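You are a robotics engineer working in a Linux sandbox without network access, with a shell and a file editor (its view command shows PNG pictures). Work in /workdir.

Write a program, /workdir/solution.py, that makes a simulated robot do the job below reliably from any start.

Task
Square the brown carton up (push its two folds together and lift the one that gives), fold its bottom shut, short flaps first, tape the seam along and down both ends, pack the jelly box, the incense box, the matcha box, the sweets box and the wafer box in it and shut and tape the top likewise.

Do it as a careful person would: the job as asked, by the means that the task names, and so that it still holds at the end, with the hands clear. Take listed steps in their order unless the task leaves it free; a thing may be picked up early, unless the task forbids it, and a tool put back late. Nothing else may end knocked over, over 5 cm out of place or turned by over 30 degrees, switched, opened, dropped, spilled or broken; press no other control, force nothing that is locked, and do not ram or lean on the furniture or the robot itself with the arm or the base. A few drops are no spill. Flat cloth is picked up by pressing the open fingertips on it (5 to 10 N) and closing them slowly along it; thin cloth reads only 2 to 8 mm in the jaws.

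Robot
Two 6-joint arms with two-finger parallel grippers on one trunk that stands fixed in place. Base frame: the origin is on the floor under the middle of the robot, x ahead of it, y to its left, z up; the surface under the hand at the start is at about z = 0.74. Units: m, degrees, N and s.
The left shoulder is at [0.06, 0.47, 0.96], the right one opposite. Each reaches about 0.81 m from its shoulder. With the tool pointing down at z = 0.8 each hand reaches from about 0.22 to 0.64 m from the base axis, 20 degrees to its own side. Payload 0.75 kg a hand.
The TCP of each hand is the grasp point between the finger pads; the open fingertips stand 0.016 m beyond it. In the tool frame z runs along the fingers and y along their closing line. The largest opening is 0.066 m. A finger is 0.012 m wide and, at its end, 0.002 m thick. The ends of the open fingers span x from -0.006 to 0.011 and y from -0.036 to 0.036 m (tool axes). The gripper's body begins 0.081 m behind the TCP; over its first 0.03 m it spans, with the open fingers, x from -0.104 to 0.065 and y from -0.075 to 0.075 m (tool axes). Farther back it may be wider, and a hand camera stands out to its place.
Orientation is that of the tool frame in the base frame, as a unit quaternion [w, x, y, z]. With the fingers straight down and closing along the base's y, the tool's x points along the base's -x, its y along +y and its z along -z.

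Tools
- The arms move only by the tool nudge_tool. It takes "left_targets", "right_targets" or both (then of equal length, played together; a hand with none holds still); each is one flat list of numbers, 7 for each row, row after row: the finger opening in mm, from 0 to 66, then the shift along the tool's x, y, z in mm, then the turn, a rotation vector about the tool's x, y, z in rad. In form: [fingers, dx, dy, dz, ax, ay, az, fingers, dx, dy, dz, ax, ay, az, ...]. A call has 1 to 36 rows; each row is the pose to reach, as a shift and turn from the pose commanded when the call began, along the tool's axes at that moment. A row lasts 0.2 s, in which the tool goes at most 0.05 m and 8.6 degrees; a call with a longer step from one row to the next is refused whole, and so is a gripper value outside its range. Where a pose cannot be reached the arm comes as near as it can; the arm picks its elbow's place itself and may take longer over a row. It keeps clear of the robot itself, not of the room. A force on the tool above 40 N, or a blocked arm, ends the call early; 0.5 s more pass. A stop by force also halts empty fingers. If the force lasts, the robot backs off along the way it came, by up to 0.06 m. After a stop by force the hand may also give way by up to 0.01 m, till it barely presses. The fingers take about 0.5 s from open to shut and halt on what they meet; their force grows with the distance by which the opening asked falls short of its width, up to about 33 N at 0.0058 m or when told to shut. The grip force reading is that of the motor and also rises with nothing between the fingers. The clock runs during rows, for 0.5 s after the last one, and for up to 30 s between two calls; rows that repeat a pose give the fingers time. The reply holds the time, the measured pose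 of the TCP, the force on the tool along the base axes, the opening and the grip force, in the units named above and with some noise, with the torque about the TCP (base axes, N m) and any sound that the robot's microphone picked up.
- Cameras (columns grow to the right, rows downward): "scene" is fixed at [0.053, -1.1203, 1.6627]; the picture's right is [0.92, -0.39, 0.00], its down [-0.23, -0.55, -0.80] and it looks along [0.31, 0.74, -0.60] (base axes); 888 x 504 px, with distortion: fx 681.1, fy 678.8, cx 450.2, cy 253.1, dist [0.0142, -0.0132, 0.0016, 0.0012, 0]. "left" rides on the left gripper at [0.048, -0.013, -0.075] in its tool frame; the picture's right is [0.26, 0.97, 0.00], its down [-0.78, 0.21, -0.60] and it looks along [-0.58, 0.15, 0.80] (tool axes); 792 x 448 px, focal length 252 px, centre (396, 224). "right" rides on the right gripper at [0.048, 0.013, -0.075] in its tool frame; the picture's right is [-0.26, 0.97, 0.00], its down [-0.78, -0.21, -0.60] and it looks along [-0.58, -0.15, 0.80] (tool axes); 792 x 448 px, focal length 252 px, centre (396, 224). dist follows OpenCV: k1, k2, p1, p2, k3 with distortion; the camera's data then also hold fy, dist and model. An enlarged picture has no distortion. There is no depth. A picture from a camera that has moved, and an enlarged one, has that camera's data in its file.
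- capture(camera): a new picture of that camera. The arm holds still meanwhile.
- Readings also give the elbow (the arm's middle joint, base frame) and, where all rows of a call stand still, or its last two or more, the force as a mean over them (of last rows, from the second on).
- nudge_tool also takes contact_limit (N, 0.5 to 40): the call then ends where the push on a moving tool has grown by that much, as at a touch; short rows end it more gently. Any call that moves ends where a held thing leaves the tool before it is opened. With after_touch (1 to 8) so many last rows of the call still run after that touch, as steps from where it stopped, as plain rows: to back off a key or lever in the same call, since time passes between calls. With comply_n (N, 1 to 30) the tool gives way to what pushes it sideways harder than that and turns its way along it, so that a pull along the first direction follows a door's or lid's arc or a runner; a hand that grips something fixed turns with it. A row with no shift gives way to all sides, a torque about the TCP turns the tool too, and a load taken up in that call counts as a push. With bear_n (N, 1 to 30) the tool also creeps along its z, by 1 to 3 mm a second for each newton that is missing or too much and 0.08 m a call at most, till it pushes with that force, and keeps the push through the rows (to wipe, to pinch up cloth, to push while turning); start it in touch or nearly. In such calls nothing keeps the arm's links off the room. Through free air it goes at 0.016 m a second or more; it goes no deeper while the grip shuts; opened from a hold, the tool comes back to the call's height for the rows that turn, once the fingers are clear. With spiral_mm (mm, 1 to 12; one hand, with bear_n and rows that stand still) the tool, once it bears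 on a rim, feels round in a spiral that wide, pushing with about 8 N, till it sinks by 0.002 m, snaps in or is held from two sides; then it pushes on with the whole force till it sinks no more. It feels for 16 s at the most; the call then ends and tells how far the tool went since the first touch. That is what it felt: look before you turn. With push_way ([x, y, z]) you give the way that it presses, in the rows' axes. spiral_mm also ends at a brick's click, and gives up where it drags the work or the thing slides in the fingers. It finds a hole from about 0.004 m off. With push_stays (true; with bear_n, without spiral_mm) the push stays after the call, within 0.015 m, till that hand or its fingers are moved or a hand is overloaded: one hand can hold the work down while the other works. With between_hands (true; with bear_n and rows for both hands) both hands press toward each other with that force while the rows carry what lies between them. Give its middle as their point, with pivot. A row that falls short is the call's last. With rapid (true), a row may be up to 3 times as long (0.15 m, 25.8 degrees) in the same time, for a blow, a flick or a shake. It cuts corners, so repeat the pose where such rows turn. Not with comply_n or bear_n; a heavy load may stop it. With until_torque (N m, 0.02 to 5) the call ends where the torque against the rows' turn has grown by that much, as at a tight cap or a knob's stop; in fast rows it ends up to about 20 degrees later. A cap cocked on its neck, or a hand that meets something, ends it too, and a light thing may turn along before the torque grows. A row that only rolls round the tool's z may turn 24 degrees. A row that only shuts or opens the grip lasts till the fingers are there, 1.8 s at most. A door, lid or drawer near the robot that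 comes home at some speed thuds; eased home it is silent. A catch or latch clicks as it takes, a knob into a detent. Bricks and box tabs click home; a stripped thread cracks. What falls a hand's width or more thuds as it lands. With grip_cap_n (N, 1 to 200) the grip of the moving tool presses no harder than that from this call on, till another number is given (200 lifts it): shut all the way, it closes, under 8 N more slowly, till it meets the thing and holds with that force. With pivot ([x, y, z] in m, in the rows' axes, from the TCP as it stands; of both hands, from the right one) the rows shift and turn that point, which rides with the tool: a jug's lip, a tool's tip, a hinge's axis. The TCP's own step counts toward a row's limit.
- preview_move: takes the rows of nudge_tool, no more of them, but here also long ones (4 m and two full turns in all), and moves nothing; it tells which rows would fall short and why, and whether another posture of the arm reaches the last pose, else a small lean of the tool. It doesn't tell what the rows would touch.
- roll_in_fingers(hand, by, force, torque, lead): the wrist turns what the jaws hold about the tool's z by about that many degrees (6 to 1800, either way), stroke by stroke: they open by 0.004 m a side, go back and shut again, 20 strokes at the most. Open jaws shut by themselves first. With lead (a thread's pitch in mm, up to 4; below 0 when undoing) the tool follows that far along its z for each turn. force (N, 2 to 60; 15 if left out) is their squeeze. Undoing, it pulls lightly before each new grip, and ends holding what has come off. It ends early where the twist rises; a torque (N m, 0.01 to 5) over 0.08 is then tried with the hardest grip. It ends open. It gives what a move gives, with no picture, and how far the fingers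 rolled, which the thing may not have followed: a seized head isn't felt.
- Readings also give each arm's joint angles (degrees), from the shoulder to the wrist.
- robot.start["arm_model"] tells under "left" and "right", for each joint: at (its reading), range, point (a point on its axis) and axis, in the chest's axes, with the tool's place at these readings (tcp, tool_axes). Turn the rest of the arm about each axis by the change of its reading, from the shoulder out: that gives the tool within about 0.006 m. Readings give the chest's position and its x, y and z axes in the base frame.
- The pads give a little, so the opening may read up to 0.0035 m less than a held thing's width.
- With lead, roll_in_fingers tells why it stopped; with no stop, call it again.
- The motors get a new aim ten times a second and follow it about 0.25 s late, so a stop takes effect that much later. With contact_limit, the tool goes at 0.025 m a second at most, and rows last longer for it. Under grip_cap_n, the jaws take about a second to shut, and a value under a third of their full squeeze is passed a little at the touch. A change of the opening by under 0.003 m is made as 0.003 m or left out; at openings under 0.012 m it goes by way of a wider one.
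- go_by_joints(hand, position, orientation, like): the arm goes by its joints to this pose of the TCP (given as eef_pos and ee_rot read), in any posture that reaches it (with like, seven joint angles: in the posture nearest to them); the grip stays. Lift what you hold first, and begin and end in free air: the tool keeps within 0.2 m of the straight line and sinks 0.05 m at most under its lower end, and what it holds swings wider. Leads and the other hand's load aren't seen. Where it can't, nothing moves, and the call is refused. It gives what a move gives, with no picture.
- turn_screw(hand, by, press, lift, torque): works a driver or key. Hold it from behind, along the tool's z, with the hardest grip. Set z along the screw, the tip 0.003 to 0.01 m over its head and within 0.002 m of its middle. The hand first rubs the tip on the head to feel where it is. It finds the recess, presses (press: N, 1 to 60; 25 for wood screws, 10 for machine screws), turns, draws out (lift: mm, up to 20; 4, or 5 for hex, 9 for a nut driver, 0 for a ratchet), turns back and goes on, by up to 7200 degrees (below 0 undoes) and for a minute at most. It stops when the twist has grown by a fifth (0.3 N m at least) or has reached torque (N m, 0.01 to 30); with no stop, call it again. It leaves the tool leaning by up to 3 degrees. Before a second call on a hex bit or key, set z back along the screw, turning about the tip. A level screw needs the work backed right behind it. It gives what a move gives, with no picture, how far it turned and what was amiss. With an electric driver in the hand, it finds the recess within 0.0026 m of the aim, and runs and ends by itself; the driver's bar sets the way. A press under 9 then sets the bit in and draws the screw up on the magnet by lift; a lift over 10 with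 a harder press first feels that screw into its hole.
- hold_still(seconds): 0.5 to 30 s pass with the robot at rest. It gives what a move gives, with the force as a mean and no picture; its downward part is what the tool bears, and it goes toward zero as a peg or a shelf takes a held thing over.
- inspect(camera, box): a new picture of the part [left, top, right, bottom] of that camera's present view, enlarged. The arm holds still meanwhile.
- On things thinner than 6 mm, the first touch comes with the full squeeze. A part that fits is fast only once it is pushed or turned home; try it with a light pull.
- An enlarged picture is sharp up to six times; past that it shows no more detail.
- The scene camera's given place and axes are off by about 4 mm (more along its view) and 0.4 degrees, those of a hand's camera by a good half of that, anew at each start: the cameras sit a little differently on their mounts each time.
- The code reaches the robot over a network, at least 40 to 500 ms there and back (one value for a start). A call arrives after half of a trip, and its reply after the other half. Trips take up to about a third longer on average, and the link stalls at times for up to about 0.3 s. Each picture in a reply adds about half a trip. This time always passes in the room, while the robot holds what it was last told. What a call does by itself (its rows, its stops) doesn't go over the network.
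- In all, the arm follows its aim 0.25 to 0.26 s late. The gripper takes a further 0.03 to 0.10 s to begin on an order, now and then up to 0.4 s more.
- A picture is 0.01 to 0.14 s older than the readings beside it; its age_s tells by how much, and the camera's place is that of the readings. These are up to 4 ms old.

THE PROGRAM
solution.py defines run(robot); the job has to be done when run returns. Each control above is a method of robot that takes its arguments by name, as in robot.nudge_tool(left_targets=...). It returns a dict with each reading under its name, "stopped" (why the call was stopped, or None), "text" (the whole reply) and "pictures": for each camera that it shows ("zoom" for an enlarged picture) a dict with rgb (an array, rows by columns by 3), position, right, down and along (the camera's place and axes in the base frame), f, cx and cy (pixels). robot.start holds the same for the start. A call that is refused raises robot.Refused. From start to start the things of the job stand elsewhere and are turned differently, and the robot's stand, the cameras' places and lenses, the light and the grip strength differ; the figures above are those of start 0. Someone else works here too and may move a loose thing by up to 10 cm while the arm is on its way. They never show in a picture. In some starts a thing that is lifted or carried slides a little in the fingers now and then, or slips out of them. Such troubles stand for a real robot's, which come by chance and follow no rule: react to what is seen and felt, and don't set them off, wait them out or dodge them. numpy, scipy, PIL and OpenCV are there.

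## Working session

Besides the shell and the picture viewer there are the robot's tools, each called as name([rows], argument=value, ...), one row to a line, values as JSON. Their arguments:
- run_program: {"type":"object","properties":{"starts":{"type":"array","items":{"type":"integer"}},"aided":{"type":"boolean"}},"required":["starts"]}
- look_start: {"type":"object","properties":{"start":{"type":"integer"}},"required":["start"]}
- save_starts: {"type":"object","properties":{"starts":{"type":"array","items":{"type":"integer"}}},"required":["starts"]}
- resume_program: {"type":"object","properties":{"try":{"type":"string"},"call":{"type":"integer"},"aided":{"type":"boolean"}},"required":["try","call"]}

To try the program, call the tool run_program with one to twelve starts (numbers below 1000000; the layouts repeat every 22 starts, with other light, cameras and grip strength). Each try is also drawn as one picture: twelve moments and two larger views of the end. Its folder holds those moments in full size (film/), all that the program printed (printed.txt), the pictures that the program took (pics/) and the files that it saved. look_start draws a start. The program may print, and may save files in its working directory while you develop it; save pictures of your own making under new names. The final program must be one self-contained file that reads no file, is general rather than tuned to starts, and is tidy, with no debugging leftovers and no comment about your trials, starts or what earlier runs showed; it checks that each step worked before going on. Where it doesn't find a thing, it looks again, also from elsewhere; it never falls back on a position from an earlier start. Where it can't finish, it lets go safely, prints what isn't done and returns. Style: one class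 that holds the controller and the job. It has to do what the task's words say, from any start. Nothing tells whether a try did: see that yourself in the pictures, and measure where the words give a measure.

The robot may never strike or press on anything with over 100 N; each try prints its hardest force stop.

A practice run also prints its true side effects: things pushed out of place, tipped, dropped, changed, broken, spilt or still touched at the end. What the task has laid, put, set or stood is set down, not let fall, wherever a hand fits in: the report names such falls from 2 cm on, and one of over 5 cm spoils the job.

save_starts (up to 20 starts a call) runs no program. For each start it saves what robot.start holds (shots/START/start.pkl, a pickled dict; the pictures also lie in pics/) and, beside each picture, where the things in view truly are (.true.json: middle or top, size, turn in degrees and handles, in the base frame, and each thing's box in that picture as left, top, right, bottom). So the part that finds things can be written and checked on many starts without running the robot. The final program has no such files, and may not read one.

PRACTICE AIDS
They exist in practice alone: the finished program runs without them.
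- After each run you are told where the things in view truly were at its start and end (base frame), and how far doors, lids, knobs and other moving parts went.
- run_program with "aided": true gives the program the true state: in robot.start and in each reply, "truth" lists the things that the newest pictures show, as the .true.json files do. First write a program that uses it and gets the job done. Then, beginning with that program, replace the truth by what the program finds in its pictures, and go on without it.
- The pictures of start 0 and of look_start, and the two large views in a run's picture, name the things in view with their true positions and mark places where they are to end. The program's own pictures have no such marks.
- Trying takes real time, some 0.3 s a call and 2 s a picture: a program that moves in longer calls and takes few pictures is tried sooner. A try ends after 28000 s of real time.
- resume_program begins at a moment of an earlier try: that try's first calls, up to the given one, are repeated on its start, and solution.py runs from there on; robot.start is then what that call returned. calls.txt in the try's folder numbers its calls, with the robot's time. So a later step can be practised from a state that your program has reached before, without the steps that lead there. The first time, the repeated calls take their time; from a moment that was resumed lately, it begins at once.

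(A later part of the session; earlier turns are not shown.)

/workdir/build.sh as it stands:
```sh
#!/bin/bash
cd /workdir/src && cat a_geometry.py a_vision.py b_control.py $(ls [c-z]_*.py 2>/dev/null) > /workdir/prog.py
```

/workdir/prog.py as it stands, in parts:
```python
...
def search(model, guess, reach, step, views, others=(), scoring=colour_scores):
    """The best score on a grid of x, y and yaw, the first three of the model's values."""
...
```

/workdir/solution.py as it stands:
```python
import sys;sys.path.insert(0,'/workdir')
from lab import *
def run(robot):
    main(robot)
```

run_program(starts=[300,305,306,307,308,309,310,312,313,314], aided=true)

```text
start 300: the program ran to its end; ended at 1854 s after 633 calls; force stops 0; side effects: none; picture: runs/121_start300/film.png
truly, at the start (base frame, m): brown carton middle [0.42, -0.18, 0.742], turned -26.0 degrees; jelly box middle [0.441, 0.271, 0.756], turned 109.0 degrees; brown carton inside top [0.4, -0.22, 0.818], turned -26.0 degrees; incense box middle [0.447, 0.106, 0.754], turned 65.0 degrees; matcha box middle [0.539, 0.003, 0.759], turned 89.0 degrees; sweets box middle [0.338, 0.059, 0.756], turned 96.0 degrees; wafer box middle [0.629, 0.096, 0.758], turned -97.0 degrees; brown carton left bottom flap middle [0.351, -0.241, 0.748], turned to 0.0 degrees (shut 90.0, open 0.0); brown carton front bottom flap middle [0.381, -0.26, 0.742], turned to 0.0 degrees (shut 90.0, open 0.0); brown carton left wall middle [0.388, -0.165, 0.748], turned to 2.0 degrees (shut 90.0, open 0.0); brown carton back bottom flap middle [0.516, -0.326, 0.751], turned to 0.0 degrees (shut 90.0, open 0.0); brown carton back wall middle [0.555, -0.246, 0.751], turned to 178.0 degrees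 (shut 90.0, open 0.0); brown carton left top flap middle [0.426, -0.089, 0.748], turned to 0.0 degrees (shut 90.0, open 0.0); brown carton right bottom flap middle [0.549, -0.338, 0.744], turned to -0.0 degrees (shut 90.0, open 0.0); brown carton front top flap middle [0.459, -0.101, 0.742], turned to 0.0 degrees (shut 90.0, open 0.0); brown carton back top flap middle [0.594, -0.166, 0.751], turned to 0.0 degrees (shut 90.0, open 0.0)
truly, at the end (base frame, m): brown carton middle [0.343, -0.201, 0.792], turned 143.0 degrees; brown carton front top flap middle [0.366, -0.171, 0.843], turned to 90.3 degrees (shut 90.0, open 0.0); brown carton left top flap middle [0.445, -0.185, 0.839], turned to 90.0 degrees (shut 90.0, open 0.0); red tape gun middle [0.542, -0.507, 0.769], turned -12.0 degrees; brown carton left wall middle [0.476, -0.207, 0.792], turned to 87.6 degrees (shut 90.0, open 0.0); brown carton back top flap middle [0.408, -0.106, 0.843], turned to 90.3 degrees (shut 90.0, open 0.0); brown carton right top flap middle [0.329, -0.093, 0.839], turned to 90.0 degrees (shut 90.0, open 0.0)
truly, parts that move: brown carton left bottom flap turns from 90 (shut) to 0 (open) degrees: 0 at the start, 0 to 131.8 on the way, 89.7 at the end; brown carton front bottom flap turns from 90 (shut) to 0 (open) degrees: 0 at the start, 0 to 90.3 on the way, 90 at the end; brown carton left wall turns from 90 (shut) to 0 (open) degrees: 2 at the start, 2 to 135 on the way, 87.6 at the end; brown carton back bottom flap turns from 90 (shut) to 0 (open) degrees: 0 at the start, -0.3 to 90.5 on the way, 90 at the end; brown carton back wall turns from 90 (shut) to 0 (open) degrees: 178 at the start, 45 to 178 on the way, 92.4 at the end; brown carton left top flap turns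 from 90 (shut) to 0 (open) degrees: 0 at the start, 0 to 131.1 on the way, 90 at the end; brown carton right bottom flap turns from 90 (shut) to 0 (open) degrees: -0 at the start, -0 to 128.8 on the way, 89.7 at the end; brown carton front top flap turns from 90 (shut) to 0 (open) degrees: 0 at the start, -58.6 to 90.5 on the way, 90.3 at the end
The carton is packed and taped. | troubles 2 cpu 265

start 305: the program ran to its end; ended at 1758 s after 592 calls; force stops 0; side effects: none; picture: runs/121_start305/film.png
truly, at the start (base frame, m): brown carton middle [0.547, -0.17, 0.742], turned -87.0 degrees; jelly box middle [0.307, 0.017, 0.756], turned -176.0 degrees; brown carton inside top [0.503, -0.173, 0.818], turned -87.0 degrees; incense box middle [0.45, 0.241, 0.754], turned -75.0 degrees; matcha box middle [0.369, 0.098, 0.759], turned -84.0 degrees; sweets box middle [0.471, 0.059, 0.756], turned -29.0 degrees; wafer box middle [0.609, 0.055, 0.758], turned 171.0 degrees; brown carton left bottom flap middle [0.46, -0.14, 0.748], turned to 0.0 degrees (shut 90.0, open 0.0); brown carton front bottom flap middle [0.458, -0.175, 0.742], turned to 0.0 degrees (shut 90.0, open 0.0); brown carton back bottom flap middle [0.466, -0.325, 0.751], turned to 0.0 degrees (shut 90.0, open 0.0); brown carton left wall middle [0.545, -0.135, 0.748], turned to 2.0 degrees (shut 90.0, open 0.0); brown carton right bottom flap middle [0.472, -0.36, 0.744], turned to -0.0 degrees (shut 90.0, open 0.0); brown carton back wall middle [0.555, -0.32, 0.751], turned to 178.0 degrees (shut 90.0, open 0.0); brown carton left top flap middle [0.63, -0.131, 0.748], turned to 0.0 degrees (shut 90.0, open 0.0); brown carton front top flap middle [0.636,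 -0.165, 0.742], turned to 0.0 degrees (shut 90.0, open 0.0)
truly, at the end (base frame, m): brown carton middle [0.344, -0.196, 0.792], turned 142.0 degrees; red tape gun middle [0.507, -0.501, 0.769], turned 5.0 degrees; brown carton front top flap middle [0.368, -0.166, 0.843], turned to 90.1 degrees (shut 90.0, open 0.0); brown carton left top flap middle [0.446, -0.181, 0.839], turned to 90.0 degrees (shut 90.0, open 0.0); brown carton left wall middle [0.477, -0.203, 0.792], turned to 87.6 degrees (shut 90.0, open 0.0); brown carton back top flap middle [0.411, -0.102, 0.843], turned to 90.3 degrees (shut 90.0, open 0.0); brown carton right top flap middle [0.333, -0.087, 0.839], turned to 90.0 degrees (shut 90.0, open 0.0)
truly, parts that move: brown carton left bottom flap turns from 90 (shut) to 0 (open) degrees: 0 at the start, -0.4 to 131.1 on the way, 89.7 at the end; brown carton front bottom flap turns from 90 (shut) to 0 (open) degrees: 0 at the start, -0.5 to 90.3 on the way, 90 at the end; brown carton back bottom flap turns from 90 (shut) to 0 (open) degrees: 0 at the start, -0.8 to 90.6 on the way, 90 at the end; brown carton left wall turns from 90 (shut) to 0 (open) degrees: 2 at the start, 2 to 135 on the way, 87.6 at the end; brown carton right bottom flap turns from 90 (shut) to 0 (open) degrees: -0 at the start, -0.7 to 131.8 on the way, 89.7 at the end; brown carton back wall turns from 90 (shut) to 0 (open) degrees: 178 at the start, 45 to 178 on the way, 92.4 at the end; brown carton left top flap turns from 90 (shut) to 0 (open) degrees: 0 at the start, 0 to 128.7 on the way, 90 at the end; brown carton front top flap turns from 90 (shut) to 0 (open) degrees: 0 at the start, -60.2 to 90.5 on the way, 90.1 at the end
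The carton is packed and taped. | troubles 0 cpu 273

start 306: the program ran to its end; ended at 1817 s after 595 calls; force stops 0; side effects: none; picture: runs/121_start306/film.png
truly, at the start (base frame, m): brown carton middle [0.456, -0.223, 0.742], turned -79.0 degrees; jelly box middle [0.516, 0.104, 0.756], turned -107.0 degrees; brown carton inside top [0.412, -0.231, 0.818], turned -79.0 degrees; incense box middle [0.291, -0.075, 0.754], turned -147.0 degrees; matcha box middle [0.566, 0.245, 0.759], turned -94.0 degrees; sweets box middle [0.428, 0.02, 0.756], turned 81.0 degrees; wafer box middle [0.366, 0.119, 0.758], turned 175.0 degrees; brown carton back wall middle [0.484, -0.37, 0.751], turned to 178.0 degrees (shut 90.0, open 0.0); brown carton back bottom flap middle [0.397, -0.387, 0.751], turned to 0.0 degrees (shut 90.0, open 0.0); brown carton right bottom flap middle [0.407, -0.421, 0.744], turned to -0.0 degrees (shut 90.0, open 0.0); brown carton right wall middle [0.491, -0.405, 0.744], turned to 2.0 degrees (shut 90.0, open 0.0); brown carton back top flap middle [0.571, -0.354, 0.751], turned to 0.0 degrees (shut 90.0, open 0.0); brown carton front bottom flap middle [0.369, -0.239, 0.742], turned to 0.0 degrees (shut 90.0, open 0.0); brown carton right top flap middle [0.574, -0.389, 0.744], turned to -0.0 degrees (shut 90.0, open 0.0); brown carton left wall middle [0.45, -0.188, 0.748], turned to 2.0 degrees (shut 90.0, open 0.0); brown carton left bottom flap middle [0.366, -0.204, 0.748], turned to 0.0 degrees (shut 90.0, open 0.0)
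truly, at the end (base frame, m): brown carton middle [0.341, -0.194, 0.792], turned 140.0 degrees; red tape gun middle [0.463, -0.611, 0.769], turned -8.0 degrees; brown carton front top flap middle [0.366, -0.165, 0.843], turned to 90.1 degrees (shut 90.0, open 0.0); brown carton left top flap middle [0.444, -0.181, 0.839], turned to 90.0 degrees (shut 90.0, open 0.0); brown carton left wall middle [0.474, -0.204, 0.792], turned to 87.6 degrees (shut 90.0, open 0.0); brown carton back top flap middle [0.41, -0.101, 0.843], turned to 90.3 degrees (shut 90.0, open 0.0); brown carton front bottom flap middle [0.366, -0.165, 0.742], turned to 90.0 degrees (shut 90.0, open 0.0); brown carton right top flap middle [0.332, -0.085, 0.839], turned to 90.0 degrees (shut 90.0, open 0.0)
truly, parts that move: brown carton back wall turns from 90 (shut) to 0 (open) degrees: 178 at the start, 45 to 178 on the way, 92.4 at the end; brown carton back bottom flap turns from 90 (shut) to 0 (open) degrees: 0 at the start, -0.2 to 90.6 on the way, 90 at the end; brown carton right bottom flap turns from 90 (shut) to 0 (open) degrees: -0 at the start, -0 to 131.7 on the way, 89.7 at the end; brown carton right wall turns from 90 (shut) to 0 (open) degrees: 2 at the start, 2 to 135 on the way, 87.6 at the end; brown carton back top flap turns from 90 (shut) to 0 (open) degrees: 0 at the start, -59.5 to 90.3 on the way, 90.3 at the end; brown carton front bottom flap turns from 90 (shut) to 0 (open) degrees: 0 at the start, 0 to 90.3 on the way, 90 at the end; brown carton right top flap turns from 90 (shut) to 0 (open) degrees: -0 at the start, -0 to 130.1 on the way, 90 at the end; brown carton left wall turns from 90 (shut) to 0 (open) degrees: 2 at the start, 2 to 135 on the way, 87.6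 at the end
The carton is packed and taped. | troubles 0 cpu 258

start 307: the program ran to its end; ended at 2111 s after 628 calls; force stops 0; side effects: none; picture: runs/121_start307/film.png
truly, at the start (base frame, m): brown carton middle [0.441, -0.224, 0.742], turned -60.0 degrees; jelly box middle [0.389, 0.048, 0.756], turned 77.0 degrees; brown carton inside top [0.402, -0.247, 0.818], turned -60.0 degrees; incense box middle [0.494, 0.033, 0.754], turned -37.0 degrees; matcha box middle [0.399, 0.214, 0.759], turned 65.0 degrees; sweets box middle [0.599, 0.142, 0.756], turned -47.0 degrees; wafer box middle [0.591, -0.085, 0.758], turned 105.0 degrees; brown carton left bottom flap middle [0.35, -0.236, 0.748], turned to 0.0 degrees (shut 90.0, open 0.0); brown carton front bottom flap middle [0.364, -0.269, 0.742], turned to 0.0 degrees (shut 90.0, open 0.0); brown carton left wall middle [0.423, -0.194, 0.748], turned to 2.0 degrees (shut 90.0, open 0.0); brown carton back bottom flap middle [0.438, -0.399, 0.751], turned to 0.0 degrees (shut 90.0, open 0.0); brown carton back wall middle [0.515, -0.355, 0.751], turned to 178.0 degrees (shut 90.0, open 0.0); brown carton right bottom flap middle [0.459, -0.427, 0.744], turned to -0.0 degrees (shut 90.0, open 0.0); brown carton right wall middle [0.533, -0.385, 0.744], turned to 2.0 degrees (shut 90.0, open 0.0); brown carton left top flap middle [0.497, -0.152, 0.748], turned to 0.0 degrees (shut 90.0, open 0.0); brown carton front top flap middle [0.518, -0.18, 0.742], turned to 0.0 degrees (shut 90.0, open 0.0)
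truly, at the end (base frame, m): brown carton middle [0.339, -0.189, 0.792], turned 142.0 degrees; red tape gun middle [0.506, -0.574, 0.769], turned 12.0 degrees; brown carton front top flap middle [0.362, -0.159, 0.843], turned to 90.3 degrees (shut 90.0, open 0.0); brown carton left top flap middle [0.441, -0.174, 0.839], turned to 90.0 degrees (shut 90.0, open 0.0); brown carton left wall middle [0.472, -0.196, 0.792], turned to 87.6 degrees (shut 90.0, open 0.0); brown carton back top flap middle [0.405, -0.095, 0.843], turned to 90.3 degrees (shut 90.0, open 0.0); brown carton right top flap middle [0.327, -0.08, 0.839], turned to 90.0 degrees (shut 90.0, open 0.0)
truly, parts that move: brown carton left bottom flap turns from 90 (shut) to 0 (open) degrees: 0 at the start, 0 to 130.9 on the way, 89.7 at the end; brown carton front bottom flap turns from 90 (shut) to 0 (open) degrees: 0 at the start, 0 to 90.3 on the way, 90 at the end; brown carton left wall turns from 90 (shut) to 0 (open) degrees: 2 at the start, 2 to 135 on the way, 87.6 at the end; brown carton back bottom flap turns from 90 (shut) to 0 (open) degrees: 0 at the start, -0.3 to 90.6 on the way, 90 at the end; brown carton back wall turns from 90 (shut) to 0 (open) degrees: 178 at the start, 45 to 178 on the way, 92.4 at the end; brown carton right bottom flap turns from 90 (shut) to 0 (open) degrees: -0 at the start, -0 to 131.8 on the way, 89.7 at the end; brown carton right wall turns from 90 (shut) to 0 (open) degrees: 2 at the start, 2 to 135 on the way, 87.6 at the end; brown carton left top flap turns from 90 (shut) to 0 (open) degrees: 0 at the start, 0 to 131.5 on the way, 90 at the end
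The carton is packed and taped. | troubles 0 cpu 260

start 308: the program ran to its end; ended at 1964 s after 634 calls; force stops 0; side effects: none; picture: runs/121_start308/film.png
truly, at the start (base frame, m): brown carton middle [0.373, -0.259, 0.742], turned -17.0 degrees; jelly box middle [0.39, 0.201, 0.756], turned -97.0 degrees; brown carton inside top [0.36, -0.301, 0.818], turned -17.0 degrees; incense box middle [0.49, 0.07, 0.754], turned -10.0 degrees; matcha box middle [0.4, -0.028, 0.759], turned 94.0 degrees; sweets box middle [0.314, 0.076, 0.756], turned -152.0 degrees; wafer box middle [0.543, 0.2, 0.758], turned -148.0 degrees; brown carton front bottom flap middle [0.347, -0.344, 0.742], turned to 0.0 degrees (shut 90.0, open 0.0); brown carton left bottom flap middle [0.315, -0.33, 0.748], turned to 0.0 degrees (shut 90.0, open 0.0); brown carton back bottom flap middle [0.491, -0.386, 0.751], turned to 0.0 degrees (shut 90.0, open 0.0); brown carton left wall middle [0.339, -0.249, 0.748], turned to 2.0 degrees (shut 90.0, open 0.0); brown carton back wall middle [0.516, -0.301, 0.751], turned to 178.0 degrees (shut 90.0, open 0.0); red tape gun middle [0.445, -0.561, 0.769], turned 0.0 degrees; brown carton left top flap middle [0.363, -0.167, 0.748], turned to 0.0 degrees (shut 90.0, open 0.0); brown carton front top flap middle [0.398, -0.173, 0.742], turned to 0.0 degrees (shut 90.0, open 0.0); brown carton back top flap middle [0.542, -0.216, 0.751], turned to 0.0 degrees (shut 90.0, open 0.0)
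truly, at the end (base frame, m): brown carton middle [0.343, -0.196, 0.792], turned 142.0 degrees; red tape gun middle [0.446, -0.564, 0.769], turned 0.0 degrees; brown carton front top flap middle [0.367, -0.166, 0.843], turned to 90.3 degrees (shut 90.0, open 0.0); brown carton left top flap middle [0.445, -0.181, 0.839], turned to 90.0 degrees (shut 90.0, open 0.0); brown carton left wall middle [0.476, -0.203, 0.792], turned to 87.6 degrees (shut 90.0, open 0.0); brown carton back top flap middle [0.41, -0.101, 0.843], turned to 90.3 degrees (shut 90.0, open 0.0); brown carton right top flap middle [0.331, -0.087, 0.839], turned to 90.0 degrees (shut 90.0, open 0.0)
truly, parts that move: brown carton front bottom flap turns from 90 (shut) to 0 (open) degrees: 0 at the start, 0 to 90.3 on the way, 90 at the end; brown carton left bottom flap turns from 90 (shut) to 0 (open) degrees: 0 at the start, 0 to 132.1 on the way, 89.7 at the end; brown carton back bottom flap turns from 90 (shut) to 0 (open) degrees: 0 at the start, -0.3 to 90.5 on the way, 90 at the end; brown carton left wall turns from 90 (shut) to 0 (open) degrees: 2 at the start, 2 to 135 on the way, 87.6 at the end; brown carton back wall turns from 90 (shut) to 0 (open) degrees: 178 at the start, 45 to 178 on the way, 92.4 at the end; brown carton left top flap turns from 90 (shut) to 0 (open) degrees: 0 at the start, 0 to 130.7 on the way, 90 at the end; brown carton front top flap turns from 90 (shut) to 0 (open) degrees: 0 at the start, -61.7 to 90.5 on the way, 90.3 at the end; brown carton back top flap turns from 90 (shut) to 0 (open) degrees: 0 at the start, -61.2 to 90.3 on the way, 90.3 at the end
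The carton is packed and taped. | troubles 0 cpu 263

start 309: the program ran to its end; ended at 1896 s after 644 calls; force stops 0; side effects: none; picture: runs/121_start309/film.png
truly, at the start (base frame, m): brown carton middle [0.533, -0.286, 0.742], turned -90.0 degrees; jelly box middle [0.301, 0.047, 0.756], turned -133.0 degrees; brown carton inside top [0.488, -0.286, 0.818], turned -90.0 degrees; incense box middle [0.416, -0.061, 0.754], turned -78.0 degrees; matcha box middle [0.611, -0.101, 0.759], turned 85.0 degrees; sweets box middle [0.289, -0.074, 0.756], turned -9.0 degrees; wafer box middle [0.509, 0.037, 0.758], turned 106.0 degrees; brown carton left bottom flap middle [0.448, -0.251, 0.748], turned to 0.0 degrees (shut 90.0, open 0.0); brown carton front bottom flap middle [0.444, -0.286, 0.742], turned to 0.0 degrees (shut 90.0, open 0.0); brown carton back bottom flap middle [0.443, -0.436, 0.751], turned to 0.0 degrees (shut 90.0, open 0.0); brown carton left wall middle [0.533, -0.251, 0.748], turned to 2.0 degrees (shut 90.0, open 0.0); brown carton back wall middle [0.532, -0.436, 0.751], turned to 178.0 degrees (shut 90.0, open 0.0); brown carton left top flap middle [0.618, -0.252, 0.748], turned to 0.0 degrees (shut 90.0, open 0.0); brown carton front top flap middle [0.622, -0.287, 0.742], turned to 0.0 degrees (shut 90.0, open 0.0); brown carton back top flap middle [0.621, -0.437, 0.751], turned to 0.0 degrees (shut 90.0, open 0.0)
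truly, at the end (base frame, m): brown carton middle [0.34, -0.198, 0.792], turned 141.0 degrees; brown carton front top flap middle [0.364, -0.168, 0.843], turned to 90.2 degrees (shut 90.0, open 0.0); brown carton left top flap middle [0.442, -0.184, 0.839], turned to 90.0 degrees (shut 90.0, open 0.0); red tape gun middle [0.487, -0.666, 0.769], turned -4.0 degrees; brown carton left wall middle [0.473, -0.207, 0.792], turned to 87.6 degrees (shut 90.0, open 0.0); brown carton back top flap middle [0.408, -0.105, 0.843], turned to 90.3 degrees (shut 90.0, open 0.0); brown carton right top flap middle [0.329, -0.089, 0.839], turned to 90.0 degrees (shut 90.0, open 0.0)
truly, parts that move: brown carton left bottom flap turns from 90 (shut) to 0 (open) degrees: 0 at the start, -0.2 to 132.3 on the way, 89.7 at the end; brown carton front bottom flap turns from 90 (shut) to 0 (open) degrees: 0 at the start, -0.4 to 90.3 on the way, 90 at the end; brown carton back bottom flap turns from 90 (shut) to 0 (open) degrees: 0 at the start, -0.8 to 90.7 on the way, 90 at the end; brown carton left wall turns from 90 (shut) to 0 (open) degrees: 2 at the start, 2 to 135 on the way, 87.6 at the end; brown carton back wall turns from 90 (shut) to 0 (open) degrees: 178 at the start, 45 to 178 on the way, 92.4 at the end; brown carton left top flap turns from 90 (shut) to 0 (open) degrees: 0 at the start, 0 to 130.3 on the way, 90 at the end; brown carton front top flap turns from 90 (shut) to 0 (open) degrees: 0 at the start, -58.3 to 90.5 on the way, 90.2 at the end; brown carton back top flap turns from 90 (shut) to 0 (open) degrees: 0 at the start, -58.5 to 90.3 on the way, 90.3 at the end
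The carton is packed and taped. | troubles 0 cpu 293

start 310: the program ran to its end; ended at 2116 s after 654 calls; force stops 0; side effects: none; picture: runs/121_start310/film.png
truly, at the start (base frame, m): brown carton middle [0.406, -0.371, 0.742], turned -95.0 degrees; jelly box middle [0.28, -0.028, 0.756], turned -134.0 degrees; brown carton inside top [0.361, -0.367, 0.818], turned -95.0 degrees; incense box middle [0.587, -0.158, 0.754], turned -89.0 degrees; matcha box middle [0.398, -0.061, 0.759], turned 103.0 degrees; sweets box middle [0.378, 0.094, 0.756], turned 37.0 degrees; wafer box middle [0.319, -0.172, 0.758], turned -79.0 degrees; brown carton front bottom flap middle [0.317, -0.363, 0.742], turned to 0.0 degrees (shut 90.0, open 0.0); brown carton back bottom flap middle [0.305, -0.513, 0.751], turned to 0.0 degrees (shut 90.0, open 0.0); brown carton left bottom flap middle [0.324, -0.329, 0.748], turned to 0.0 degrees (shut 90.0, open 0.0); brown carton back wall middle [0.394, -0.52, 0.751], turned to 178.0 degrees (shut 90.0, open 0.0); brown carton left wall middle [0.408, -0.336, 0.748], turned to 2.0 degrees (shut 90.0, open 0.0); brown carton right bottom flap middle [0.306, -0.548, 0.744], turned to -0.0 degrees (shut 90.0, open 0.0); brown carton right wall middle [0.391, -0.555, 0.744], turned to 2.0 degrees (shut 90.0, open 0.0); brown carton front top flap middle [0.494, -0.378, 0.742], turned to 0.0 degrees (shut 90.0, open 0.0); brown carton left top flap middle [0.493, -0.342, 0.748], turned to 0.0 degrees (shut 90.0, open 0.0)
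truly, at the end (base frame, m): brown carton middle [0.34, -0.191, 0.792], turned 142.0 degrees; brown carton front top flap middle [0.363, -0.161, 0.843], turned to 90.3 degrees (shut 90.0, open 0.0); brown carton left top flap middle [0.442, -0.176, 0.839], turned to 90.0 degrees (shut 90.0, open 0.0); red tape gun middle [0.377, -0.736, 0.769], turned -11.0 degrees; brown carton left wall middle [0.473, -0.198, 0.792], turned to 87.7 degrees (shut 90.0, open 0.0); brown carton back top flap middle [0.406, -0.097, 0.843], turned to 90.3 degrees (shut 90.0, open 0.0); brown carton right top flap middle [0.328, -0.082, 0.839], turned to 90.0 degrees (shut 90.0, open 0.0)
truly, parts that move: brown carton front bottom flap turns from 90 (shut) to 0 (open) degrees: 0 at the start, 0 to 90.3 on the way, 90 at the end; brown carton back bottom flap turns from 90 (shut) to 0 (open) degrees: 0 at the start, -0.6 to 90.7 on the way, 90 at the end; brown carton left bottom flap turns from 90 (shut) to 0 (open) degrees: 0 at the start, 0 to 132.2 on the way, 89.7 at the end; brown carton back wall turns from 90 (shut) to 0 (open) degrees: 178 at the start, 45 to 178 on the way, 92.3 at the end; brown carton left wall turns from 90 (shut) to 0 (open) degrees: 2 at the start, 2 to 135 on the way, 87.7 at the end; brown carton right bottom flap turns from 90 (shut) to 0 (open) degrees: -0 at the start, -0 to 131.7 on the way, 89.7 at the end; brown carton right wall turns from 90 (shut) to 0 (open) degrees: 2 at the start, 2 to 135 on the way, 87.7 at the end; brown carton front top flap turns from 90 (shut) to 0 (open) degrees: 0 at the start, -59.5 to 90.6 on the way, 90.3 at the end
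The carton is packed and taped. | troubles 1 cpu 264

start 312: the program ran to its end; ended at 2174 s after 659 calls; force stops 0; side effects: none; picture: runs/121_start312/film.png
truly, at the start (base frame, m): brown carton middle [0.395, -0.304, 0.742], turned -76.0 degrees; jelly box middle [0.384, -0.029, 0.756], turned -133.0 degrees; brown carton inside top [0.352, -0.315, 0.818], turned -76.0 degrees; incense box middle [0.355, 0.124, 0.754], turned 8.0 degrees; matcha box middle [0.636, -0.069, 0.759], turned -66.0 degrees; sweets box middle [0.496, -0.034, 0.756], turned -56.0 degrees; wafer box middle [0.605, 0.13, 0.758], turned 1.0 degrees; brown carton back wall middle [0.432, -0.449, 0.751], turned to 178.0 degrees (shut 90.0, open 0.0); brown carton back top flap middle [0.519, -0.427, 0.751], turned to 0.0 degrees (shut 90.0, open 0.0); brown carton back bottom flap middle [0.346, -0.471, 0.751], turned to 0.0 degrees (shut 90.0, open 0.0); brown carton front top flap middle [0.481, -0.282, 0.742], turned to 0.0 degrees (shut 90.0, open 0.0); brown carton left wall middle [0.387, -0.27, 0.748], turned to 2.0 degrees (shut 90.0, open 0.0); brown carton left top flap middle [0.469, -0.249, 0.748], turned to 0.0 degrees (shut 90.0, open 0.0); brown carton front bottom flap middle [0.309, -0.326, 0.742], turned to 0.0 degrees (shut 90.0, open 0.0); brown carton left bottom flap middle [0.304, -0.291, 0.748], turned to 0.0 degrees (shut 90.0, open 0.0); red tape gun middle [0.512, -0.605, 0.769], turned 10.0 degrees
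truly, at the end (base frame, m): brown carton middle [0.338, -0.194, 0.792], turned 141.0 degrees; brown carton front top flap middle [0.362, -0.165, 0.843], turned to 90.3 degrees (shut 90.0, open 0.0); brown carton left top flap middle [0.441, -0.18, 0.839], turned to 90.0 degrees (shut 90.0, open 0.0); red tape gun middle [0.514, -0.605, 0.769], turned 10.0 degrees; brown carton left wall middle [0.471, -0.203, 0.792], turned to 87.7 degrees (shut 90.0, open 0.0); brown carton back top flap middle [0.407, -0.101, 0.843], turned to 90.3 degrees (shut 90.0, open 0.0); brown carton right top flap middle [0.328, -0.085, 0.839], turned to 90.0 degrees (shut 90.0, open 0.0)
truly, parts that move: brown carton back wall turns from 90 (shut) to 0 (open) degrees: 178 at the start, 45 to 178 on the way, 92.3 at the end; brown carton back top flap turns from 90 (shut) to 0 (open) degrees: 0 at the start, -58.9 to 90.3 on the way, 90.3 at the end; brown carton back bottom flap turns from 90 (shut) to 0 (open) degrees: 0 at the start, -0.3 to 90.3 on the way, 90 at the end; brown carton front top flap turns from 90 (shut) to 0 (open) degrees: 0 at the start, -57.4 to 90.4 on the way, 90.3 at the end; brown carton left wall turns from 90 (shut) to 0 (open) degrees: 2 at the start, 2 to 135 on the way, 87.7 at the end; brown carton left top flap turns from 90 (shut) to 0 (open) degrees: 0 at the start, 0 to 129 on the way, 90 at the end; brown carton front bottom flap turns from 90 (shut) to 0 (open) degrees: 0 at the start, 0 to 90.3 on the way, 90 at the end; brown carton left bottom flap turns from 90 (shut) to 0 (open) degrees: 0 at the start, 0 to 131 on the way, 89.7 at the end
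The carton is packed and taped. | troubles 0 cpu 263

start 313: the program ran to its end; ended at 1856 s after 644 calls; force stops 0; side effects: none; picture: runs/121_start313/film.png
truly, at the start (base frame, m): brown carton middle [0.5, -0.148, 0.742], turned -90.0 degrees; jelly box middle [0.42, 0.223, 0.756], turned -93.0 degrees; brown carton inside top [0.455, -0.148, 0.818], turned -90.0 degrees; incense box middle [0.666, 0.163, 0.754], turned -92.0 degrees; matcha box middle [0.336, 0.085, 0.759], turned 6.0 degrees; sweets box middle [0.551, 0.238, 0.756], turned -140.0 degrees; wafer box middle [0.525, 0.044, 0.758], turned -94.0 degrees; brown carton left bottom flap middle [0.415, -0.113, 0.748], turned to 0.0 degrees (shut 90.0, open 0.0); brown carton front bottom flap middle [0.411, -0.148, 0.742], turned to 0.0 degrees (shut 90.0, open 0.0); brown carton back bottom flap middle [0.41, -0.298, 0.751], turned to 0.0 degrees (shut 90.0, open 0.0); brown carton left wall middle [0.5, -0.113, 0.748], turned to 2.0 degrees (shut 90.0, open 0.0); brown carton right bottom flap middle [0.414, -0.333, 0.744], turned to -0.0 degrees (shut 90.0, open 0.0); brown carton back wall middle [0.499, -0.298, 0.751], turned to 178.0 degrees (shut 90.0, open 0.0); brown carton left top flap middle [0.585, -0.113, 0.748], turned to 0.0 degrees (shut 90.0, open 0.0); brown carton right wall middle [0.499, -0.333, 0.744], turned to 2.0 degrees (shut 90.0, open 0.0); brown carton front top flap middle [0.588, -0.149, 0.742], turned to 0.0 degrees (shut 90.0, open 0.0)
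truly, at the end (base frame, m): brown carton middle [0.34, -0.198, 0.792], turned 142.0 degrees; red tape gun middle [0.49, -0.533, 0.769], turned 5.0 degrees; brown carton front top flap middle [0.363, -0.168, 0.843], turned to 90.3 degrees (shut 90.0, open 0.0); brown carton left top flap middle [0.442, -0.183, 0.839], turned to 90.0 degrees (shut 90.0, open 0.0); brown carton left wall middle [0.473, -0.205, 0.792], turned to 87.6 degrees (shut 90.0, open 0.0); brown carton back top flap middle [0.407, -0.104, 0.843], turned to 90.3 degrees (shut 90.0, open 0.0); brown carton right top flap middle [0.328, -0.089, 0.839], turned to 90.0 degrees (shut 90.0, open 0.0)
truly, parts that move: brown carton left bottom flap turns from 90 (shut) to 0 (open) degrees: 0 at the start, 0 to 131.9 on the way, 89.7 at the end; brown carton front bottom flap turns from 90 (shut) to 0 (open) degrees: 0 at the start, 0 to 90.3 on the way, 90 at the end; brown carton back bottom flap turns from 90 (shut) to 0 (open) degrees: 0 at the start, -0.7 to 90.7 on the way, 90 at the end; brown carton left wall turns from 90 (shut) to 0 (open) degrees: 2 at the start, 2 to 135 on the way, 87.6 at the end; brown carton right bottom flap turns from 90 (shut) to 0 (open) degrees: -0 at the start, -0 to 131.5 on the way, 89.7 at the end; brown carton back wall turns from 90 (shut) to 0 (open) degrees: 178 at the start, 45 to 178 on the way, 92.4 at the end; brown carton left top flap turns from 90 (shut) to 0 (open) degrees: 0 at the start, 0 to 130.9 on the way, 90 at the end; brown carton right wall turns from 90 (shut) to 0 (open) degrees: 2 at the start, 2 to 135 on the way, 87.6 at the end
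The carton is packed and taped. | troubles 1 cpu 277

start 314: the program ran to its end; ended at 1815 s after 610 calls; force stops 0; side effects: none; picture: runs/121_start314/film.png
truly, at the start (base frame, m): brown carton middle [0.478, -0.158, 0.742], turned -92.0 degrees; jelly box middle [0.335, 0.074, 0.756], turned -107.0 degrees; brown carton inside top [0.434, -0.156, 0.818], turned -92.0 degrees; incense box middle [0.573, 0.136, 0.754], turned -24.0 degrees; matcha box middle [0.514, 0.03, 0.759], turned -97.0 degrees; sweets box middle [0.461, 0.161, 0.756], turned 145.0 degrees; wafer box middle [0.622, 0.252, 0.758], turned -85.0 degrees; brown carton left bottom flap middle [0.395, -0.12, 0.748], turned to 0.0 degrees (shut 90.0, open 0.0); brown carton front bottom flap middle [0.389, -0.155, 0.742], turned to 0.0 degrees (shut 90.0, open 0.0); brown carton left wall middle [0.479, -0.123, 0.748], turned to 2.0 degrees (shut 90.0, open 0.0); brown carton back bottom flap middle [0.384, -0.304, 0.751], turned to 0.0 degrees (shut 90.0, open 0.0); brown carton right bottom flap middle [0.387, -0.34, 0.744], turned to -0.0 degrees (shut 90.0, open 0.0); brown carton back wall middle [0.473, -0.308, 0.751], turned to 178.0 degrees (shut 90.0, open 0.0); brown carton left top flap middle [0.564, -0.126, 0.748], turned to 0.0 degrees (shut 90.0, open 0.0); brown carton front top flap middle [0.567, -0.161, 0.742], turned to 0.0 degrees (shut 90.0, open 0.0); brown carton right wall middle [0.472, -0.343, 0.744], turned to 2.0 degrees (shut 90.0, open 0.0)
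truly, at the end (base frame, m): brown carton middle [0.341, -0.198, 0.792], turned 142.0 degrees; red tape gun middle [0.489, -0.508, 0.769], turned 12.0 degrees; brown carton front top flap middle [0.365, -0.168, 0.843], turned to 90.2 degrees (shut 90.0, open 0.0); brown carton left top flap middle [0.444, -0.183, 0.839], turned to 90.0 degrees (shut 90.0, open 0.0); brown carton left wall middle [0.475, -0.205, 0.792], turned to 87.6 degrees (shut 90.0, open 0.0); brown carton back top flap middle [0.408, -0.104, 0.843], turned to 90.3 degrees (shut 90.0, open 0.0); brown carton right top flap middle [0.33, -0.089, 0.839], turned to 90.0 degrees (shut 90.0, open 0.0)
truly, parts that move: brown carton left bottom flap turns from 90 (shut) to 0 (open) degrees: 0 at the start, 0 to 131.9 on the way, 89.7 at the end; brown carton front bottom flap turns from 90 (shut) to 0 (open) degrees: 0 at the start, 0 to 90.3 on the way, 90 at the end; brown carton left wall turns from 90 (shut) to 0 (open) degrees: 2 at the start, 2 to 135 on the way, 87.6 at the end; brown carton back bottom flap turns from 90 (shut) to 0 (open) degrees: 0 at the start, -0.2 to 90.5 on the way, 90 at the end; brown carton right bottom flap turns from 90 (shut) to 0 (open) degrees: -0 at the start, -0 to 132 on the way, 89.7 at the end; brown carton back wall turns from 90 (shut) to 0 (open) degrees: 178 at the start, 45 to 178 on the way, 92.4 at the end; brown carton left top flap turns from 90 (shut) to 0 (open) degrees: 0 at the start, 0 to 129.2 on the way, 90 at the end; brown carton front top flap turns from 90 (shut) to 0 (open) degrees: 0 at the start, -59 to 90.5 on the way, 90.2 at the end
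The carton is packed and taped. | troubles 0 cpu 248
```

```bash
cd /workdir && cat > /tmp/t2.py <<'E'
import glob,re
for f in sorted(glob.glob('runs/121_*/log.txt')):
    L=open(f).read();o=[]
    for l in L.split('\n'):
        m=re.search(r'roll_tape (start|first end|first edge|seam|second end) (\w*) (?:@(\S+))?',l)
        if m:
            p=m[3].split(',') if m[3] else ['?']*4
            o.append(('| ' if m[1]=='start' else '')+(m[2].replace('r'*7,'7').replace('r'*6,'6') or '-')+':'+p[1])
    print(f[14:17],*o,*[l[9:70] for l in L.split('\n') if l.startswith('Trouble')])
E
python - < /tmp/t2.py; grep -h clear_edge runs/121_*/log.txt | grep -o "@[-0-9,]*" | tr '\n' ' '
```

```text
300 | r:-7 r:-2 rr:0 7r:2 r:1 | rsr:-3 r:-1 rrrr:1 7r:9 rrsr:8 a move was cut short: stopped in row 5 (left hand): the held  a move was cut short: stopped in row 6 (left hand): the held 
305 | r:-8 rr:-2 rr:-2 7r:-0 r:-4 | rsr:-5 r:-3 rrr:0 7r:-0 rrsr:-1
306 | r:-8 r:-1 rr:0 7r:-3 r:-7 | rsr:-4 r:-5 rr:2 7r:-3 rrsr:-2
307 | r:-5 r:-0 rrrr:5 7r:-4 rr:-1 | rsr:-3 rr:-0 rrr:3 7r:-1 rrsr:0
308 | r:-6 r:-1 rrr:0 7:-2 r:-0 | rsr:-5 rr:-3 rrr:4 7r:1 rrsr:1
309 | r:-5 r:0 rrr:3 7r:-3 rr:-3 | rsr:-4 r:-3 rrr:2 7r:-2 rrsr:-0
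310 | r:-8 r:-3 rrr:1 7:-2 rr:-0 | rsr:1 r:3 rrr:8 7:3 rrsr:6 a move was cut short: stopped in row 3 (left hand): the held 
312 | r:-4 r:2 rr:4 7r:1 rr:-0 | rsr:1 r:1 rrr:8 7:3 rrsr:4
313 | r:-3 r:1 rr:8 7:0 rr:-3 | rsr:-2 r:-1 rrr:6 6:1 rrsr:4 a move was cut short: stopped in row 7 (right hand): the held
314 | r:-4 r:1 rr:2 7r:-0 r:-2 | rsr:-2 r:-4 rrr:2 7:1 rrsr:0
@104,-2,19,83 @102,-1,20,84 @99,-2,18,83 @102,-4,18,83 @97,-1,19,84 @98,-5,17,84 @105,-0,18,82 @99,-1,19,83 @101,-1,21,82 @102,-2,18,82 @100,0,22,83 @99,-0,19,83 @102,-3,20,82 @98,1,18,83 @103,2,19,83 @101,5,19,83 @102,4,20,82 @98,0,19,83 @104,1,22,82 @100,-5,20,83 
```

```bash
cd /workdir && ./build.sh && python lint.py && cp prog.py solution.py && cmp prog.py cand_121.py && sed -n 1,32p solution.py && grep -n -i "truth\|open(\|pickle\|debug\|start [0-9]\|try [0-9]\|TODO" solution.py | grep -v "is_open(" ; cat check.py | head -30
```

```text
lines 2780 over100 72 over110 []
"""Square up a carton, shut and tape its bottom, pack five boxes, shut and tape its top.

Lengths are in metres and angles in degrees. A pose is a 4 x 4 matrix in the base frame.
"""
import collections
import contextlib
import functools
import heapq
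import itertools
import math
import re
from types import SimpleNamespace

import cv2
import numpy as np
from scipy.ndimage import gaussian_filter1d
from scipy.optimize import least_squares
from scipy.spatial import cKDTree
from scipy.spatial.transform import Rotation

X, Y, Z = np.eye(3)
TABLE = 0.74


# ---------------------------------------------------------------- geometry

def vec(*values):
    return np.array(values, float)


def norm(v):
    return math.sqrt(np.dot(v, v))
"sheet of a plain run's proof pictures: bottom tails, contents, top tails"
from lab import *
import json
from PIL import Image
def proofs(run):
    tails,inside=[],[]
    for f in sorted(glob.glob(f'/workdir/runs/{run}/pics/*.png'),key=lambda f:int(f.split('/')[-1].split('_')[0])):
        if 'scene' in f: continue
        T=camera_frame(json.load(open(f[:-4]+'.json')));eye=T[:3,3];ray=T[:3,:3]@unit(vec(0,-.48,1));n=int(f.split('/')[-1].split('_')[0])
        if n<250: continue
        if ray[2]<-.2:
            for h in (UPRIGHT,ON_FLAPS):
                d=(h-eye[2])/ray[2];p=eye+d*ray
                if .23<d<.37 and -ray[2]<sin(53) and .07<norm(p[:2]-(.39,-.14))<.18 and abs(wrap(bearing(p-(.39,-.14,0))+38,180))<32: tails.append((n,f));break
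        if 'left' in f and abs(T[2,2]+.8)<.11 and .98<eye[2]<1.08 and norm(eye[:2]-BENCH[UPRIGHT][:2])<.12: inside.append((n,f))
    return tails,inside
def check(*runs,w=360):
    ims=[]
    for run in runs:
        tails,inside=proofs(run);m=inside[-1][0] if inside else 1e9
        row=[x for x in tails if x[0]<m][-2:]+inside[-1:]+[x for x in tails if x[0]>m][-2:];print(run,[x[0] for x in tails],m)
        for n,f in row:
            im=np.array(Image.open(f).convert('RGB'));im=im[:330,150:650].copy() if n==m else im[:264,196:596].copy();im=cv2.resize(im,(500,330));cv2.putText(im,f'{run.split("start")[1]}:{n}',(5,25),0,.9,(255,255,0),2);ims.append(im)
        ims+=[np.zeros((330,500,3),np.uint8)]*(5-len(row))
    sheet(ims,cols=5,w=w)
if __name__=='__main__': check(*[f'{sys.argv[1]}_start{k}' for k in sys.argv[2:]])
```

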